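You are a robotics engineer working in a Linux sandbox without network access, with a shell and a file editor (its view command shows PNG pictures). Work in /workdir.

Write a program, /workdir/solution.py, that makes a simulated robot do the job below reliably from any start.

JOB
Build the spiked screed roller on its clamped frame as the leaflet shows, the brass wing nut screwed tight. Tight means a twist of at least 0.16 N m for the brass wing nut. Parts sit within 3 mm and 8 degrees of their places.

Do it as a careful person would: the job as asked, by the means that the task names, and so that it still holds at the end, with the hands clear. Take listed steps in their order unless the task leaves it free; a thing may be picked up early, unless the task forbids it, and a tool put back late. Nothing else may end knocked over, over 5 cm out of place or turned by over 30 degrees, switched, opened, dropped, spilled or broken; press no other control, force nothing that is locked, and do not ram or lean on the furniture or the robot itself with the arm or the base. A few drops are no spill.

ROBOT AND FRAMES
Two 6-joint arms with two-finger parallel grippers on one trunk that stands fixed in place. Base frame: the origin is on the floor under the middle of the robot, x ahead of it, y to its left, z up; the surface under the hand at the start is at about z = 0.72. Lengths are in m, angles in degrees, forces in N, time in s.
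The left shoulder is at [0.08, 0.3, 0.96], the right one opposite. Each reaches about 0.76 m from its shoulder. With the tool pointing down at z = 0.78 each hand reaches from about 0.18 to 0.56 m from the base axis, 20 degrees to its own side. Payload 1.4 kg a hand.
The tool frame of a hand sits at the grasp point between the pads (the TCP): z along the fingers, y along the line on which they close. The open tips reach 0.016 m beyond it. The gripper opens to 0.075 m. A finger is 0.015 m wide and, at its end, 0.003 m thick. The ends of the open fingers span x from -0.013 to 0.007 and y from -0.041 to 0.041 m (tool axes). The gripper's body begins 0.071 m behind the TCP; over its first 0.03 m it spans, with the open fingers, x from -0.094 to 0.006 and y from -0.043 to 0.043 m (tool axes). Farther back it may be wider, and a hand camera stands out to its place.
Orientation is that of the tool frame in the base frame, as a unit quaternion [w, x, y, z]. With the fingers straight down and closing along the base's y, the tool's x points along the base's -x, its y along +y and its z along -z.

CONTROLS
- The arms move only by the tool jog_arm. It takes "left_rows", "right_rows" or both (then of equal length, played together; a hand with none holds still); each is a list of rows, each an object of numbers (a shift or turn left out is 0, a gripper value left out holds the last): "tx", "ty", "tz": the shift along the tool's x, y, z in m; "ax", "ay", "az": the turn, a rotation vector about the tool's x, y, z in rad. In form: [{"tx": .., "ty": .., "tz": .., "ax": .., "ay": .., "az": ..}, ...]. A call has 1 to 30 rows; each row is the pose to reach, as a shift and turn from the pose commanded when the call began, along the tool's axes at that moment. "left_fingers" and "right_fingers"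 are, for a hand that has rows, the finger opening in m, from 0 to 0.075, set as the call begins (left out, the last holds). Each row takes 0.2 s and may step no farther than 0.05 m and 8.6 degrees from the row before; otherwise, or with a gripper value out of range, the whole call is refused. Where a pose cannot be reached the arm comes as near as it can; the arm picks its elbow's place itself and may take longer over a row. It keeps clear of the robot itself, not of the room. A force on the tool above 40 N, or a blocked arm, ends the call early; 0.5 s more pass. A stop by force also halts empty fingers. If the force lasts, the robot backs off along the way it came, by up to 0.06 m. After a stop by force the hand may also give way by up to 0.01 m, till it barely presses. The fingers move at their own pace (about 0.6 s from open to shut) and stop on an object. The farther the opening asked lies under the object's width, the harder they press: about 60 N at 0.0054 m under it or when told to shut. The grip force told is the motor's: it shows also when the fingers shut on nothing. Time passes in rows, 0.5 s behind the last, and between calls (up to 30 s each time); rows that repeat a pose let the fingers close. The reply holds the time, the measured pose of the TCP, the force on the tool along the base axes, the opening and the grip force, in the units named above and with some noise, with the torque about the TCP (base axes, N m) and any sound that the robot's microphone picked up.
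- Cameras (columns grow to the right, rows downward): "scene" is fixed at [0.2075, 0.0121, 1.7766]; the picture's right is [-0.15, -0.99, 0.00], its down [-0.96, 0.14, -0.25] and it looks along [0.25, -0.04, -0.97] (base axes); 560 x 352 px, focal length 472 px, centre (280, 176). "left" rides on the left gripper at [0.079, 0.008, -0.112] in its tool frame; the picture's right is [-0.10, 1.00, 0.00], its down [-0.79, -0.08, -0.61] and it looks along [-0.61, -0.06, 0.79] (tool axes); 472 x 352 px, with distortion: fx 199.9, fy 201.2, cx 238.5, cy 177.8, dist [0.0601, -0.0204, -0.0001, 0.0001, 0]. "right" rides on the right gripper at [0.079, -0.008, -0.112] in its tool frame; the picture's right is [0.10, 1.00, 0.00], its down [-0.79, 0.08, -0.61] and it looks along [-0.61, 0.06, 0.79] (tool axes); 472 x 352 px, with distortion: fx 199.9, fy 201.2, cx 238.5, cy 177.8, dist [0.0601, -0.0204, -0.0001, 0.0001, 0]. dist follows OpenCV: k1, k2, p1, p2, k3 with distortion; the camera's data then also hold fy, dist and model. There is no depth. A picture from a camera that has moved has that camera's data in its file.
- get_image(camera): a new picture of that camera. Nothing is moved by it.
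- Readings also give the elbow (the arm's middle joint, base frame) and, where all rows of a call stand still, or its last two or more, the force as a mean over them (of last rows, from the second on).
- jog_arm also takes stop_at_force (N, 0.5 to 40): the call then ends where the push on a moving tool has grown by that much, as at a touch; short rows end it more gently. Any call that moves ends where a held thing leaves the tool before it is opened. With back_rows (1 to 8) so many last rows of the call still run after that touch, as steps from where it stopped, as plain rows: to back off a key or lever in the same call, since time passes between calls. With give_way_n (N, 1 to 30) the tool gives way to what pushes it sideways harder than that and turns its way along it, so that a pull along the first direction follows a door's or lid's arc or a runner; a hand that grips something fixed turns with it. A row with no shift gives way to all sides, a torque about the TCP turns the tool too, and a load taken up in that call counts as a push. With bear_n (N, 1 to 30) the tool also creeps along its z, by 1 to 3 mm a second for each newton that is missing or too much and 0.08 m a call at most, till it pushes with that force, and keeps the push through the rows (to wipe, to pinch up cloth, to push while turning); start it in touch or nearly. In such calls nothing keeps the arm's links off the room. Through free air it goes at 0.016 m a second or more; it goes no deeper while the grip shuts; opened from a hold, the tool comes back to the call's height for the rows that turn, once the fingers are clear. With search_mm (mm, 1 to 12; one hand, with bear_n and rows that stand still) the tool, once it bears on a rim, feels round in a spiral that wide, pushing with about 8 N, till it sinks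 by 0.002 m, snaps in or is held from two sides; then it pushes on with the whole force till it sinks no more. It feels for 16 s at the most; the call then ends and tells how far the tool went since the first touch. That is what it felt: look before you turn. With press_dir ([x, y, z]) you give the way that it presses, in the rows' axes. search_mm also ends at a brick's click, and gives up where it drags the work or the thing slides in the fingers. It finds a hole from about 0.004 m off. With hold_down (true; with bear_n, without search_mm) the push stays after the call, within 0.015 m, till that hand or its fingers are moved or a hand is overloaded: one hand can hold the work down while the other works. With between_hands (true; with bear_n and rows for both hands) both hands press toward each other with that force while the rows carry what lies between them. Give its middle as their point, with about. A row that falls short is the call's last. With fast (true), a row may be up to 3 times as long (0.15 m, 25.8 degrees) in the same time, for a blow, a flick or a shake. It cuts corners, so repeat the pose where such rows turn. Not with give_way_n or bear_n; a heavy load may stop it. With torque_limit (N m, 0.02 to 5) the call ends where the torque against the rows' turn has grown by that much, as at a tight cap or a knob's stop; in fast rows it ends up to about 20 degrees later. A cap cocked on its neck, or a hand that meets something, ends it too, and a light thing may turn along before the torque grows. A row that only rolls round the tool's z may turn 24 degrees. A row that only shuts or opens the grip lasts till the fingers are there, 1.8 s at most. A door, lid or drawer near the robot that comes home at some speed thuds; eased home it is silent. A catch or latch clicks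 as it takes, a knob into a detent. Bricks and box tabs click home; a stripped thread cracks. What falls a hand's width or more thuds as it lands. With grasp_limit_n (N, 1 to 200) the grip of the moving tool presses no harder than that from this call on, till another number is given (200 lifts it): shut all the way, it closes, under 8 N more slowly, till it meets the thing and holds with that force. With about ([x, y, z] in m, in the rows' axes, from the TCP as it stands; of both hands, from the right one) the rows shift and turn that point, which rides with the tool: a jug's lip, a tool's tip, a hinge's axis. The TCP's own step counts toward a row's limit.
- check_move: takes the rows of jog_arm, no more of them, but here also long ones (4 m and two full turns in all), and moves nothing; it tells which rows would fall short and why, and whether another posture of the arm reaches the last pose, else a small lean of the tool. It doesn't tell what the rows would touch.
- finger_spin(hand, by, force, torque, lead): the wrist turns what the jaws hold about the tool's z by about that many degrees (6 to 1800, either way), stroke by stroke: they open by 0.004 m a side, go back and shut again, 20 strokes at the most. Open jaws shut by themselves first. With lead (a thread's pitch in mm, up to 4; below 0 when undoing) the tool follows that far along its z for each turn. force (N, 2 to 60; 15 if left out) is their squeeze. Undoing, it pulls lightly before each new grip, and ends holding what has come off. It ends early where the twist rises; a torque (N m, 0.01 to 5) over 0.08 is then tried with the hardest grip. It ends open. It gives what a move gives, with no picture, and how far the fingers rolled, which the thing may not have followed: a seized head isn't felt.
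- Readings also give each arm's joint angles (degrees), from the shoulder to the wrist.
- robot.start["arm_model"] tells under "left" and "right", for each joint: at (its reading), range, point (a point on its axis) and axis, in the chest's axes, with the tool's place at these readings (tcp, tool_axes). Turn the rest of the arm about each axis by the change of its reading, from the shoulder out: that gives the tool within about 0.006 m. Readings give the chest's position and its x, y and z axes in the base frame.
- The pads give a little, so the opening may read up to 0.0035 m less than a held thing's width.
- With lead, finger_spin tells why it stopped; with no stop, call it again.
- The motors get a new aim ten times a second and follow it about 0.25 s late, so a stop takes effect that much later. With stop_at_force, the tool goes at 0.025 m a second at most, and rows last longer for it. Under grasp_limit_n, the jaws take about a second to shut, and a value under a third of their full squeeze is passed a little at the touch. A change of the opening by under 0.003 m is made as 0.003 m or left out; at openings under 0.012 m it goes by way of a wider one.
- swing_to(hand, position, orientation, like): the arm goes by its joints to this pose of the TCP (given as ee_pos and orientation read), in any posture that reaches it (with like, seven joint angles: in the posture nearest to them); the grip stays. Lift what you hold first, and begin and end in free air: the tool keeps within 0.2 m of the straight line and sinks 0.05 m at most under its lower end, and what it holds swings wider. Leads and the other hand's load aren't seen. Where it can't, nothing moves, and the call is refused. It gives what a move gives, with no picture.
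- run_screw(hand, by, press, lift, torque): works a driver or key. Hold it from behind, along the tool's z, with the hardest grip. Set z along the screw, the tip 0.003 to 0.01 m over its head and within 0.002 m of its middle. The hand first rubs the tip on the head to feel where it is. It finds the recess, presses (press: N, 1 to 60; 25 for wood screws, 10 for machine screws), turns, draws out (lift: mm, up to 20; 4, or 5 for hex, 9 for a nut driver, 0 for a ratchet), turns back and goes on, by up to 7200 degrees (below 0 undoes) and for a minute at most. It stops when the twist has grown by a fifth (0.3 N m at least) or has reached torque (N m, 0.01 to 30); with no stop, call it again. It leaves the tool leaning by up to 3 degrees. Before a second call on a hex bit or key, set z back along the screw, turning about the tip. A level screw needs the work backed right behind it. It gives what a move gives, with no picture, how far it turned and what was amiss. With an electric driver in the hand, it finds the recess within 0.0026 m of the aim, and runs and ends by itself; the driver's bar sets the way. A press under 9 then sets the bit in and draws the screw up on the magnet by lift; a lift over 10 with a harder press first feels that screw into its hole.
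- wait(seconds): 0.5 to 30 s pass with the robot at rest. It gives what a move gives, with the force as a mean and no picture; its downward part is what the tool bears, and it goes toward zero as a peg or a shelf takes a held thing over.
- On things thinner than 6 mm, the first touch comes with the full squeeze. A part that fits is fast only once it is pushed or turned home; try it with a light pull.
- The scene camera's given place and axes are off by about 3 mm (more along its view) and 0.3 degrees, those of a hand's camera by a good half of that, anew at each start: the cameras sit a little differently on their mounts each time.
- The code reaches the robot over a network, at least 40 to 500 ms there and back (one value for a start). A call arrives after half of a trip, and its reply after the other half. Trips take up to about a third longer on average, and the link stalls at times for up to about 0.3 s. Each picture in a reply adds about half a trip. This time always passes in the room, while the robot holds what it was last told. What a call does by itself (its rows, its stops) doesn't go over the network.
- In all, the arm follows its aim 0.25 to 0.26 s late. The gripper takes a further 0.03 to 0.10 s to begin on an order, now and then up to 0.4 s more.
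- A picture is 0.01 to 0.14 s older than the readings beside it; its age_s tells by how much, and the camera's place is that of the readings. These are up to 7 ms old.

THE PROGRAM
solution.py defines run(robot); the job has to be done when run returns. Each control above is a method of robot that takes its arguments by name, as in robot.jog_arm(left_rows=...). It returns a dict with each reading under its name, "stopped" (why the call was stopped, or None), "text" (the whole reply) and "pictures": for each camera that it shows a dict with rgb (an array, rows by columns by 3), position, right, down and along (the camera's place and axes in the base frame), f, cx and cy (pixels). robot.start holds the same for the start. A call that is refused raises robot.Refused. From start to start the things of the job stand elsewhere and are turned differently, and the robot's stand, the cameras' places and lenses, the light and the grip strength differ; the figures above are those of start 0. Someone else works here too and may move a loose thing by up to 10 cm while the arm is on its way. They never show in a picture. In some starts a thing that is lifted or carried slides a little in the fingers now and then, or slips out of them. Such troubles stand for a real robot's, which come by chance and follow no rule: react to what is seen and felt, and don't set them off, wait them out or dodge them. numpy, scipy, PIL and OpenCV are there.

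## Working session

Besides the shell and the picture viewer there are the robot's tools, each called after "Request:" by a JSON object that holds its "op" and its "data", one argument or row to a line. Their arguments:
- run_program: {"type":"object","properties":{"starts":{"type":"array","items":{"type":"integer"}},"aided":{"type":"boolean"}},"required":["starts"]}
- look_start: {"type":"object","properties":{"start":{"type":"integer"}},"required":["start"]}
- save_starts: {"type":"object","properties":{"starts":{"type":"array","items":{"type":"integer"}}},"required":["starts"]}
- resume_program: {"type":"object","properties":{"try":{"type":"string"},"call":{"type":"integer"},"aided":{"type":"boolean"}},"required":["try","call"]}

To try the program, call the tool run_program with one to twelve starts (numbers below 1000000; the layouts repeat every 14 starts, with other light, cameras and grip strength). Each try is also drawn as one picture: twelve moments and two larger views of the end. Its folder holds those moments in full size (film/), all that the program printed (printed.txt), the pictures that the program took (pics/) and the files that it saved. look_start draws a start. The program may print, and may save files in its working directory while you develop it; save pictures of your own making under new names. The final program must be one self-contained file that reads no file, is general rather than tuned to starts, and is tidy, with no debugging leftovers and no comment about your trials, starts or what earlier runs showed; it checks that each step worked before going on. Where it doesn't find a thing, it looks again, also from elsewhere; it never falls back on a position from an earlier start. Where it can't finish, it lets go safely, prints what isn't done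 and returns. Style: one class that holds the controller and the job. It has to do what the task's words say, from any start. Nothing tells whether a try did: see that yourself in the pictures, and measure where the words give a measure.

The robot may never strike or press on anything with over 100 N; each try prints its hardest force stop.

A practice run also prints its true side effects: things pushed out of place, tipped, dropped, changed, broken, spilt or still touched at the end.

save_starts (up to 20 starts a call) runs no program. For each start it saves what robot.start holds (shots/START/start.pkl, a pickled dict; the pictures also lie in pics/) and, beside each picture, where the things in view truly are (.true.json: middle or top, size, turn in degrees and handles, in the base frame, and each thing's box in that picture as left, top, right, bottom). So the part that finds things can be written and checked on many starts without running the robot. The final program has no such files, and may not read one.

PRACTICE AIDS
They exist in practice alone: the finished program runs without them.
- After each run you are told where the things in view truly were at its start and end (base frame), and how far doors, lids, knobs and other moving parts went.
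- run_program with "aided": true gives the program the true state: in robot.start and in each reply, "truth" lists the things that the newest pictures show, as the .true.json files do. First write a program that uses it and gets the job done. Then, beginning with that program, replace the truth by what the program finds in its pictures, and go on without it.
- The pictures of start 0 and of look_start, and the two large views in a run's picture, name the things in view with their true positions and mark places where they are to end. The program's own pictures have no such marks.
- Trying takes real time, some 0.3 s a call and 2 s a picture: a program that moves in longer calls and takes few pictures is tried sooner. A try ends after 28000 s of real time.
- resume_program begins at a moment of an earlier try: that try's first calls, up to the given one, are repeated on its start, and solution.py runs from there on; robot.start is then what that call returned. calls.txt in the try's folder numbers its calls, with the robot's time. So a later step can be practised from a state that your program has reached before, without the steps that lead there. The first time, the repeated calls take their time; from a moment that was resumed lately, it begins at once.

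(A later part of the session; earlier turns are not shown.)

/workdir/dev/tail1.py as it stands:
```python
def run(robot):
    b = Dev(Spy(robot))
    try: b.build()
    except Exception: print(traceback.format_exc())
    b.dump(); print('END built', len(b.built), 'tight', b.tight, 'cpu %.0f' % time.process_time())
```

```bash
cd /workdir; wc -l src/*; cat dev/brief.sh dev/mk.sh
```

```text
  227 src/a_base.py
  209 src/b_shapes.py
  250 src/b_spots.py
  181 src/b_ways.py
  264 src/c_control.py
  203 src/d_plan.py
  502 src/e_job.py
 1836 total
#!/bin/bash
# brief.sh RUNGLOB... -> only the notable lines
for d in "$@"; do echo "== $d"; grep -E "Setback|STOP|HEARD|REFUSED|MISSED|SLID|NOT |not fast|FAST|screw_on|DROP|   truth|DRAGGED|END|Traceback|Error|searched|CORE YAW|locate False|Not done|could not" $d/dev.txt | cut -c1-${W:-190}; done
#!/bin/bash
# mk.sh            -> full dev run ; mk.sh RUN N [tail] -> resume build
cd /workdir
if [ -z "$1" ]; then cat src/*.py dev/hook.py dev/tail1.py > solution.py
else (cat src/*.py dev/hook.py; echo "STATE = '/workdir/runs/$1/state_$2.pkl'"; cat dev/${3:-tail2}.py) > solution.py; fi
python -m py_compile solution.py
```

```bash
cd /workdir; cat src/a_base.py src/b_ways.py
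```

```text
"""Builds the spiked screed roller on its clamped frame and tightens the wing nut.

The arms are first calibrated against the parts on the table. Each part is then found by fitting
its outline to camera pictures, taken with a tilted hand, measured in the fingers and felt onto
the axle. Lengths are in m; angles are in rad unless they are written with DEG.
"""
import itertools
from types import SimpleNamespace as Record

import cv2
import numpy as np
from scipy import ndimage
from scipy.optimize import least_squares
from scipy.spatial.transform import Rotation

DEG = np.pi / 180
X, Y, Z = np.eye(3)
TABLE = 0.72
CHEST_FRONT = 0.115
HANDS = ("left", "right")
SIDE = {"left": 1, "right": -1}


# ---------------------------------------------------------------- geometry

def spin(axis, angle):
    """Rotation matrices about the x, y or z axis (0, 1, 2)."""
    angle = np.asarray(angle, float)
    i, j = (axis + 1) % 3, (axis + 2) % 3
    R = np.zeros(angle.shape + (3, 3))
    R[..., axis, axis] = 1
    R[..., i, i] = R[..., j, j] = np.cos(angle)
    R[..., j, i] = np.sin(angle)
    R[..., i, j] = -R[..., j, i]
    return R


def turned(vector):
    return Rotation.from_rotvec(vector).as_matrix()


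def turn_vector(R):
    return Rotation.from_matrix(R).as_rotvec()


def apply(R, v):
    return (R @ np.asarray(v, float)[..., None])[..., 0]


def back(R):
    return np.swapaxes(R, -1, -2)


def length(v):
    return np.linalg.norm(v, axis=-1)


def apart(a, b):
    """Distance as seen from above."""
    return length(np.asarray(a)[..., :2] - np.asarray(b)[..., :2])


def bearing(v):
    return np.arctan2(v[..., 1], v[..., 0])


def heading(yaw):
    return spin(2, yaw)[..., 0]


def wrap(angle, period=2 * np.pi):
    return (angle + period / 2) % period - period / 2


def at_height(p, z):
    return np.array([p[0], p[1], z])


def tool(yaw, tilt):
    """Tool axes with level jaws, the fingers pointing `tilt` from straight down toward `yaw`."""
    return spin(2, yaw) @ spin(1, np.pi - np.asarray(tilt))


def tool_yaw(R):
    return bearing(R[..., 1]) - np.pi / 2


def tool_tilt(R):
    return np.arctan2(-R[..., 2, 0], -R[..., 2, 2])


def between(start, end, step, turn_step=7 * DEG):
    """Poses on the straight way from one pose to another, without the first."""
    (p, R), (p1, R1) = start, end
    w = turn_vector(R.T @ R1)
    n = int(max(length(p1 - p) / step, length(w) / turn_step)) + 1
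    share = np.arange(1, n + 1)[:, None] / n
    return p + share * (p1 - p), R @ turned(share * w)


# ---------------------------------------------------------------- the arms

SHOULDER = {hand: np.array([0.06, 0.3 * SIDE[hand], 0.96]) for hand in HANDS}
JOINT_AXES = (2, 1, 1, 1, 0, 2)
LINKS = np.array([[0.02, 0, 0], [0, 0, 0.264], [-0.06, 0, 0.245], [0, 0, 0.074], [0, 0, 0], [0.044, 0, 0.1663]])
LOWEST = np.array([-148, -88, 14, -88, -88, -118]) * DEG
HIGHEST = np.array([148, 118, 175, 88, 88, 118]) * DEG
STIFFNESS = np.array([65, 65, 65, 8, 8, 10])

# An arm's errors: joint offsets, sag per N m, play, the mount's turn and shift, the camera's turn and shift.
ERROR_UNIT = np.repeat([DEG, DEG, DEG, DEG, 0.001, DEG, 0.001], [6, 6, 6, 3, 3, 3, 3])
ERROR_MEAN = ERROR_UNIT * np.r_[0, 0.6, 0, 0, 0, 0, 0, 0.04, 0.04, 0.33, 0.6, 0, 0, 0.03, 0, 0.08, 0.12, 0,
                                0.2, -1.0, 0, np.zeros(9)]
ERROR_SPREAD = ERROR_UNIT * np.r_[1.5, 1.5, 1.5, 4, 2, 2.5, 0, 0.05, 0.06, 0.2, 0.5, 0, 0, 0.04, 0.04, 0.15, 0.1, 0,
                                  0.5, 0.5, 0, 20, 8, 8, 0.2, 0.2, 0.2, 2, 2, 2]


def forward(hand, q):
    """The tool's position and axes, and a point on and the direction of each joint's axis."""
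    p, R = SHOULDER[hand] + np.zeros(q.shape[:-1] + (3,)), np.eye(3)
    points, axes = [], []
    for j, axis in enumerate(JOINT_AXES):
        R = R @ spin(axis, q[..., j])
        points.append(p)
        axes.append(R[..., axis])
        p = p + R @ LINKS[j]
    return p, R, np.stack(points, -2), np.stack(axes, -2)


def inverse(hand, p, R):
    """The joint angles of a pose, and how far the tightest joint is from its limit (below 0: out of reach)."""
    wrist = p - R @ LINKS[5] - SHOULDER[hand]
    swing = bearing(wrist)
    M = spin(2, -swing) @ R
    pitch = np.arctan2(M[..., 0, 2], M[..., 2, 2]) % (2 * np.pi)
    out = length(wrist[..., :2]) - LINKS[0, 0] - LINKS[3, 2] * np.sin(pitch)
    up = wrist[..., 2] - LINKS[3, 2] * np.cos(pitch)
    upper, fore = length(LINKS[1:3])
    cosine = (out ** 2 + up ** 2 - upper ** 2 - fore ** 2) / (2 * upper * fore)
    bend = np.arccos(np.clip(cosine, -1, 1))
    shoulder = np.arctan2(out, up) - np.arctan2(fore * np.sin(bend), upper + fore * np.cos(bend))
    elbow = bend + np.arctan2(-LINKS[2, 0], LINKS[2, 2])
    q = np.stack([swing, shoulder, elbow, pitch - shoulder - elbow, -np.arcsin(np.clip(M[..., 1, 2], -1, 1)),
                  np.arctan2(M[..., 1, 0], M[..., 1, 1])], -1)
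    margins = np.minimum(q - LOWEST, HIGHEST - q)
    margins[..., 2] = np.minimum(margins[..., 2], 3 * (0.995 - cosine))
    return q, margins.min(-1)


def joint_load(hand, q):
    """Roughly the torque of the arm's weight on each joint."""
    _, R, points, axes = forward(hand, q)
    masses = ((points[..., 1:3, :].mean(-2), 12, 1), (points[..., 2:4, :].mean(-2), 10, 2),
              (points[..., 4, :], 5, 3), (points[..., 4, :] + 0.06 * R[..., 2], 8, 5))
    return sum((np.cross(centre[..., None, :] - points, -weight * Z) * axes).sum(-1) * (np.arange(6) <= last)
               for centre, weight, last in masses)


def strained(hand, pose, point, force, twist=0.0):
    """Where to send the soft arm so that, if it is held at `pose`, it pushes on the point with just this force and twist."""
    p, R = pose
    _, _, points, axes = forward(hand, inverse(hand, p, R)[0])
    give = (np.cross(axes, point - points) @ force + twist * axes[:, 2]) / STIFFNESS
    return p + give @ np.cross(axes, p - points), turned(give @ axes) @ R


def corrected(hand, errors, q, p, R, load=None):
    """The true pose of something on the hand that is read as (p, R) at the joint angles q."""
    load = joint_load(hand, q) if load is None else load
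    p0, R0 = forward(hand, q)[:2]
    p1, R1 = forward(hand, q + errors[:6] + errors[6:12] * load + errors[12:18] * np.tanh(load / 0.05))[:2]
    mount = turned(errors[18:21])
    A = mount @ R1 @ back(R0)
    return SHOULDER[hand] + errors[21:24] + apply(mount, p1 - SHOULDER[hand]) + apply(A, p - p0), A @ R


def corrected_camera(hand, errors, q, p, R, load=None):
    if hand in HANDS:
        p, R = corrected(hand, errors, q, p, R, load)
    return p + R @ errors[27:30], R @ turned(errors[24:27])


# ---------------------------------------------------------------- cameras

def make_view(camera, picture, opening):
    """A picture with its lens, its camera's pose as read, and the joint angles behind that pose."""
    u, _, vt = np.linalg.svd(np.array([picture["right"], picture["down"], picture["along"]], float).T)
    p, R = np.array(picture["position"], float), u @ vt
    return Record(camera=camera, rgb=np.asarray(picture["rgb"]), read=(p, R), p=p, R=R, opening=opening,
                  focal=np.array([picture["f"], picture.get("fy") or picture["f"]]),
                  middle=np.array([picture["cx"], picture["cy"]]),
                  lens=np.array(picture.get("dist", np.zeros(5)), float))


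def through_lens(view, local):
    depth = np.maximum(local[..., 2], 0.01)
    x, y = local[..., 0] / depth, local[..., 1] / depth
    k1, k2, p1, p2, k3 = view.lens
    r2 = np.minimum(x * x + y * y, 2.6)
    gain = 1 + r2 * (k1 + r2 * (k2 + r2 * k3))
    return np.stack([x * gain + 2 * p1 * x * y + p2 * (r2 + 2 * x * x),
                     y * gain + 2 * p2 * x * y + p1 * (r2 + 2 * y * y)], -1) * view.focal + view.middle


def project(view, points):
    return through_lens(view, (points - view.p) @ view.R)


def on_level(view, pixels, z):
    """Where the lines of sight through the pixels meet the height z."""
    K = np.array([[view.focal[0], 0, view.middle[0]], [0, view.focal[1], view.middle[1]], [0, 0, 1]])
    flat = cv2.undistortPoints(np.reshape(pixels, (-1, 1, 2)).astype(float), K, view.lens)[:, 0]
    rays = np.c_[flat, np.ones(len(flat))] @ view.R.T
    return view.p + rays * (z - view.p[2]) / np.minimum(rays[:, 2:], -1e-3)


def sample(image, pixels):
    """The image's values at a two-dimensional array of pixel positions; zero outside it."""
    return cv2.remap(image, np.asarray(pixels, np.float32), None, cv2.INTER_LINEAR)


# Survey poses: swing about the shoulder, distance from it, height, tilt, aim to the side, roll.
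SURVEY = ((-30, 0.25, 1.10, 35, -35, -35), (-30, 0.35, 1.02, 50, 0, -35), (-30, 0.45, 1.02, 50, -35, -35),
          (-30, 0.44, 1.02, 22, -35, -35), (-20, 0.33, 1.02, 12, 0, 0), (0, 0.44, 1.02, 22, 35, -35),
          (0, 0.35, 1.02, 35, 0, 35), (0, 0.44, 1.02, 22, -35, 35), (20, 0.33, 1.02, 12, 0, 0),
          (30, 0.45, 1.02, 35, 0, 35), (30, 0.45, 1.02, 50, 35, 35), (30, 0.35, 1.02, 35, 0, 0),
          (30, 0.25, 1.02, 50, 35, 35), (30, 0.25, 1.10, 35, 0, 35))


# ---------------------------------------------------------------- keeping clear

def hand_balls(hand, opening):
    """Balls (x, y, z, radius) in tool axes that stand for the fingers, palm, wrist and camera."""
    balls = [(*point, 0) for side in (-1, 1) for point in finger(opening, side)]
    balls += [(x, y, -0.07, 0.009) for x in np.linspace(-0.087, -0.003, 6) for y in np.linspace(-0.036, 0.036, 5)]
    balls += [(-0.08, 0, -0.088, 0.019)] + [(-0.044, 0, z, 0.031) for z in (-0.1, -0.12, -0.14, -0.16, -0.18)]
    balls += [(x, 0, -0.121, 0.009) for x in (0, 0.02, 0.04, 0.06)] + [(0.084, 0.008 * SIDE[hand], -0.119, 0.016)]
    return np.array(balls)


def arm_balls(hand, q):
    """The centres of balls that stand for the forearm and the wrist's motors."""
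    _, _, points, axes = forward(hand, q)
    elbow, wrist, bend = (points[:, j, None] for j in (2, 3, 4))
    return np.hstack([wrist + np.linspace(0, 0.7, 7)[:, None] * (elbow - wrist), (wrist + bend) / 2,
                      bend - np.array([[0], [0.03], [0.055]]) * axes[:, 4, None]])


def box_distance(points, low, high):
    outside = np.maximum(low - points, points - high)
    return length(outside.clip(0)) + outside.max(-1).clip(None, 0)


RADIUS = {"ring": 0.029, "disc": 0.02, "collar": 0.009, "core": 0.012, "nut": 0.02}


def upright(thing):
    return thing.R[2, 2] > 0.9


def middle_of(thing):
    return thing.p + thing.R[:, 2] * HEIGHT[thing.kind] / 2


def posts_of(thing):
    """Upright cylinders (x, y, radius, bottom, top) that enclose a loose part."""
    radius, height = RADIUS[thing.kind], HEIGHT[thing.kind]
    if upright(thing):
        return [(*thing.p[:2], radius, TABLE, thing.p[2] + height)]
    return [(*(thing.p + s * thing.R[:, 2])[:2], radius, TABLE, TABLE + 2 * min(radius, thing.p[2] - TABLE))
            for s in np.linspace(0.3 * min(height, 0.02), height - 0.3 * min(height, 0.02), 2 + int(height / 0.02))]


def posts_of_frame(frame):
    """Upright cylinders that enclose the plate, the clamp, the riser and the handle."""
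    along = [(0.005, 0.045, 0, 0.006), (0.055, 0.045, 0, 0.006), (0.035, 0.026, 0, 0.028), (0.068, 0.005, 0, 0.112),
             (0.078, 0.006, 0.1, 0.118), (0.09, 0.006, 0.108, 0.119)]
    along += [(x, 0.013, 0.101, 0.127) for x in np.linspace(0.105, 0.203, 9)]
    return [(*(frame.p + x * frame.R[:, 0])[:2], radius, TABLE + bottom, TABLE + top) for x, radius, bottom, top in along]


def post_distance(points, posts):
    across = np.hypot(points[..., :1] - posts[:, 0], points[..., 1:2] - posts[:, 1]) - posts[:, 2]
    up = np.maximum(posts[:, 3] - points[..., 2:], points[..., 2:] - posts[:, 4])
    return (np.hypot(across.clip(0), up.clip(0)) + np.maximum(across, up).clip(None, 0)).min(-1)


def body_distance(points):
    """How far points are from the space about its stand, chest and shoulders that the robot keeps its hands out of."""
    return np.minimum.reduce([box_distance(points, np.array([-1, -0.434, 0]), np.array([0.168, 0.434, 0.855])),
                              box_distance(points, np.array([-1, -0.2, 0]), np.array([CHEST_FRONT, 0.2, 0.96])),
                              post_distance(points, np.array([(*p[:2], 0.06, 0, 1.018) for p in SHOULDER.values()]))])


def spots_among(frame, things):
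    """A grid of spots over the stretch of table that these things lie on."""
    x, y, _ = ((np.array([frame.p] + [thing.p for thing in things]) - frame.p) @ frame.R).T
    return frame.p + box(np.linspace(x.min(), x.max(), 20), np.linspace(y.min(), y.max(), 26), (0,)) @ frame.R.T


def strain(room):
    """What it costs to use poses with this much room; infinite where they cannot be used."""
    cost = (((0.025 - room.things) / 0.012).clip(0) ** 2 + ((15 * DEG - room.joints) / (8 * DEG)).clip(0) ** 2
            + ((0.016 - room.body) / 0.008).clip(0) ** 2)
    return np.where((room.things > 0.002) & (room.joints > 3 * DEG) & (room.body > -0.01), cost, np.inf)


# ---------------------------------------------------------------- ways to grip

FINGER_CORNERS = np.array([[-0.012, 0, 0.016], [0.005, 0, 0.016]])
WIDTH = {"ring": 0.0565, "disc": 0.038, "collar": 0.0166, "core": 0.019, "nut": 0.002}
WING_SPAN, WING_LEVEL, HUB_WIDTH, HUB_HEIGHT, CORE_GRIP = 0.0384, 0.0168, 0.0147, 0.0105, 0.08
KEYED = ("core", "ring", "nut")
TILTS = np.array([50, 45, 40, 35, 30, 20, 10, 0, -5, -10, -20, -25]) * DEG


def gripping(point, R, floor):
    """Where tools with these axes stand when their fingertips are around the point and just clear of the floor."""
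    pad = np.clip(-0.0035 + tool_tilt(R) / (25 * DEG) * 0.006, -0.0095, 0.0025)[..., None] * X + 0.016 * Z
    p = point - apply(R, pad)
    p[..., 2] = max(floor + 0.002, point[2] - 0.0065) - (R[..., 2, :] @ FINGER_CORNERS.T).min(-1)
    return p


def leaned(R, share=1.0):
    """The tool's axes with the far edge of what it holds raised."""
    return R @ spin(1, -share * 10 * DEG)


def around_hub(foot, R):
    """Where tools with these axes stand when the lowest corner of their fingers is beside the foot of a nut's hub."""
    return foot + 0.001 * heading(tool_yaw(R)) + 0.0022 * Z - R @ FINGER_CORNERS[1]


def stroke(foot, tilt, start, end):
    """The poses of a tool that circles the nut from one yaw to another."""
    R = tool(np.linspace(start, end, int(abs(end - start) / (6.5 * DEG)) + 2), tilt)
    return list(zip(around_hub(foot, R), R))


def turned_over(thing):
    return Record(kind=thing.kind, p=thing.p + thing.R[:, 2] * HEIGHT[thing.kind], R=thing.R @ spin(0, np.pi))


def grip_styles(thing):
    """The ways to grip a thing, each with the tool's yaws for it and what it is good for.

    "fit": it can go straight onto the axle; "raise": it can be stood up; "shift": it can only be moved.
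    A deep grip has the fingertips on the table.
    """
    kind = thing.kind

    def style(use, yaws, point, width, span=0.0, part=thing, deep=False, cost=0.0, tilts=(-90, 90)):
        low, high = tilts
        return Record(use=use, yaws=np.ravel(yaws), tilts=TILTS[(TILTS > low * DEG) & (TILTS < high * DEG)], point=point,
                      width=width, span=span or width, part=part, deep=deep, cost=cost)

    if upright(thing):
        own = bearing(thing.R[:, 0])
        if kind == "core":
            return [style("fit", own + (np.arange(30, 390, 60) + askew) * DEG, thing.p + CORE_GRIP * Z, WIDTH[kind], cost=abs(askew) / 4)
                    for askew in (0, -12, 12)]
        if kind == "nut":
            return [*(style("fit", yaw, thing.p + 0.015 * (Z - heading(yaw)), WIDTH[kind], 0.012, tilts=(24, 46))
                      for yaw in (own, own + np.pi)),
                    style("shift", [own, own + np.pi], thing.p, HUB_WIDTH),
                    style("shift", [own - np.pi / 2, own + np.pi / 2], thing.p + 0.5 * WING_LEVEL * Z, WING_SPAN)]
        return [style("fit", np.arange(0, 360, 10) * DEG, thing.p, WIDTH[kind])]
    if kind == "nut":
        own = bearing(thing.R[:, 2])
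        tips = thing.p + WING_LEVEL * thing.R[:, 2]
        beside = own + np.add.outer([-90, 90], [-8, 0, 8]) * DEG
        styles = [style("shift", beside, thing.p + HUB_HEIGHT / 2 * thing.R[:, 2], HUB_HEIGHT, 0.03),
                  style("shift", [own, own + np.pi], tips, WING_SPAN, deep=True, cost=2, tilts=(-15, 15))]
        if abs(thing.R[2, 2]) < 0.2:
            styles += [style("raise", own, tips, WING_SPAN, deep=True, cost=cost, tilts=(tilt - 1, tilt + 1))
                       for tilt, cost in ((-10, 0), (-5, 1), (-20, 3), (-25, 6))]
        return styles
    styles, width = [], WIDTH[kind] + 0.002 * (kind == "core")
    for part in (thing, turned_over(thing)):
        point = part.p + part.R[:, 2] * min(HEIGHT[kind] / 2, 0.055)
        styles += [style(use, bearing(part.R[:, 2]), point, width, part=part, tilts=(-90, -15 if use == "raise" else 90))
                   for use in ("fit" if kind == "core" else "raise", "shift")]
    return styles


def in_hand(thing, p, R):
    """A thing's pose in the axes of a tool at (p, R)."""
    return Record(kind=thing.kind, p=R.T @ (thing.p - p), R=R.T @ thing.R)


def in_room(held, p, R):
    return Record(kind=held.kind, p=p + R @ held.p, R=R @ held.R)


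def landed(thing):
    """How a part that is let go just above the table comes to rest."""
    axis = thing.R[:, 2]
    if axis[2] > 0.72:
        return Record(kind=thing.kind, p=at_height(thing.p, TABLE), R=spin(2, bearing(thing.R[:, 0])))
    rest = resting(thing.kind, 90, [bearing(axis) / DEG + 90], 30 * (thing.kind == "core"))[0]
    return Record(kind=thing.kind, p=at_height(middle_of(thing), TABLE) + rest.offset, R=rest.R)


def effort(start, end):
    """A measure of how long the move from one pose to another is."""
    cosine = ((start[1] * end[1]).sum((-1, -2)) - 1) / 2
    return 2 * length(end[0] - start[0]) + 0.3 * np.arccos(np.clip(cosine, -1, 1))
```

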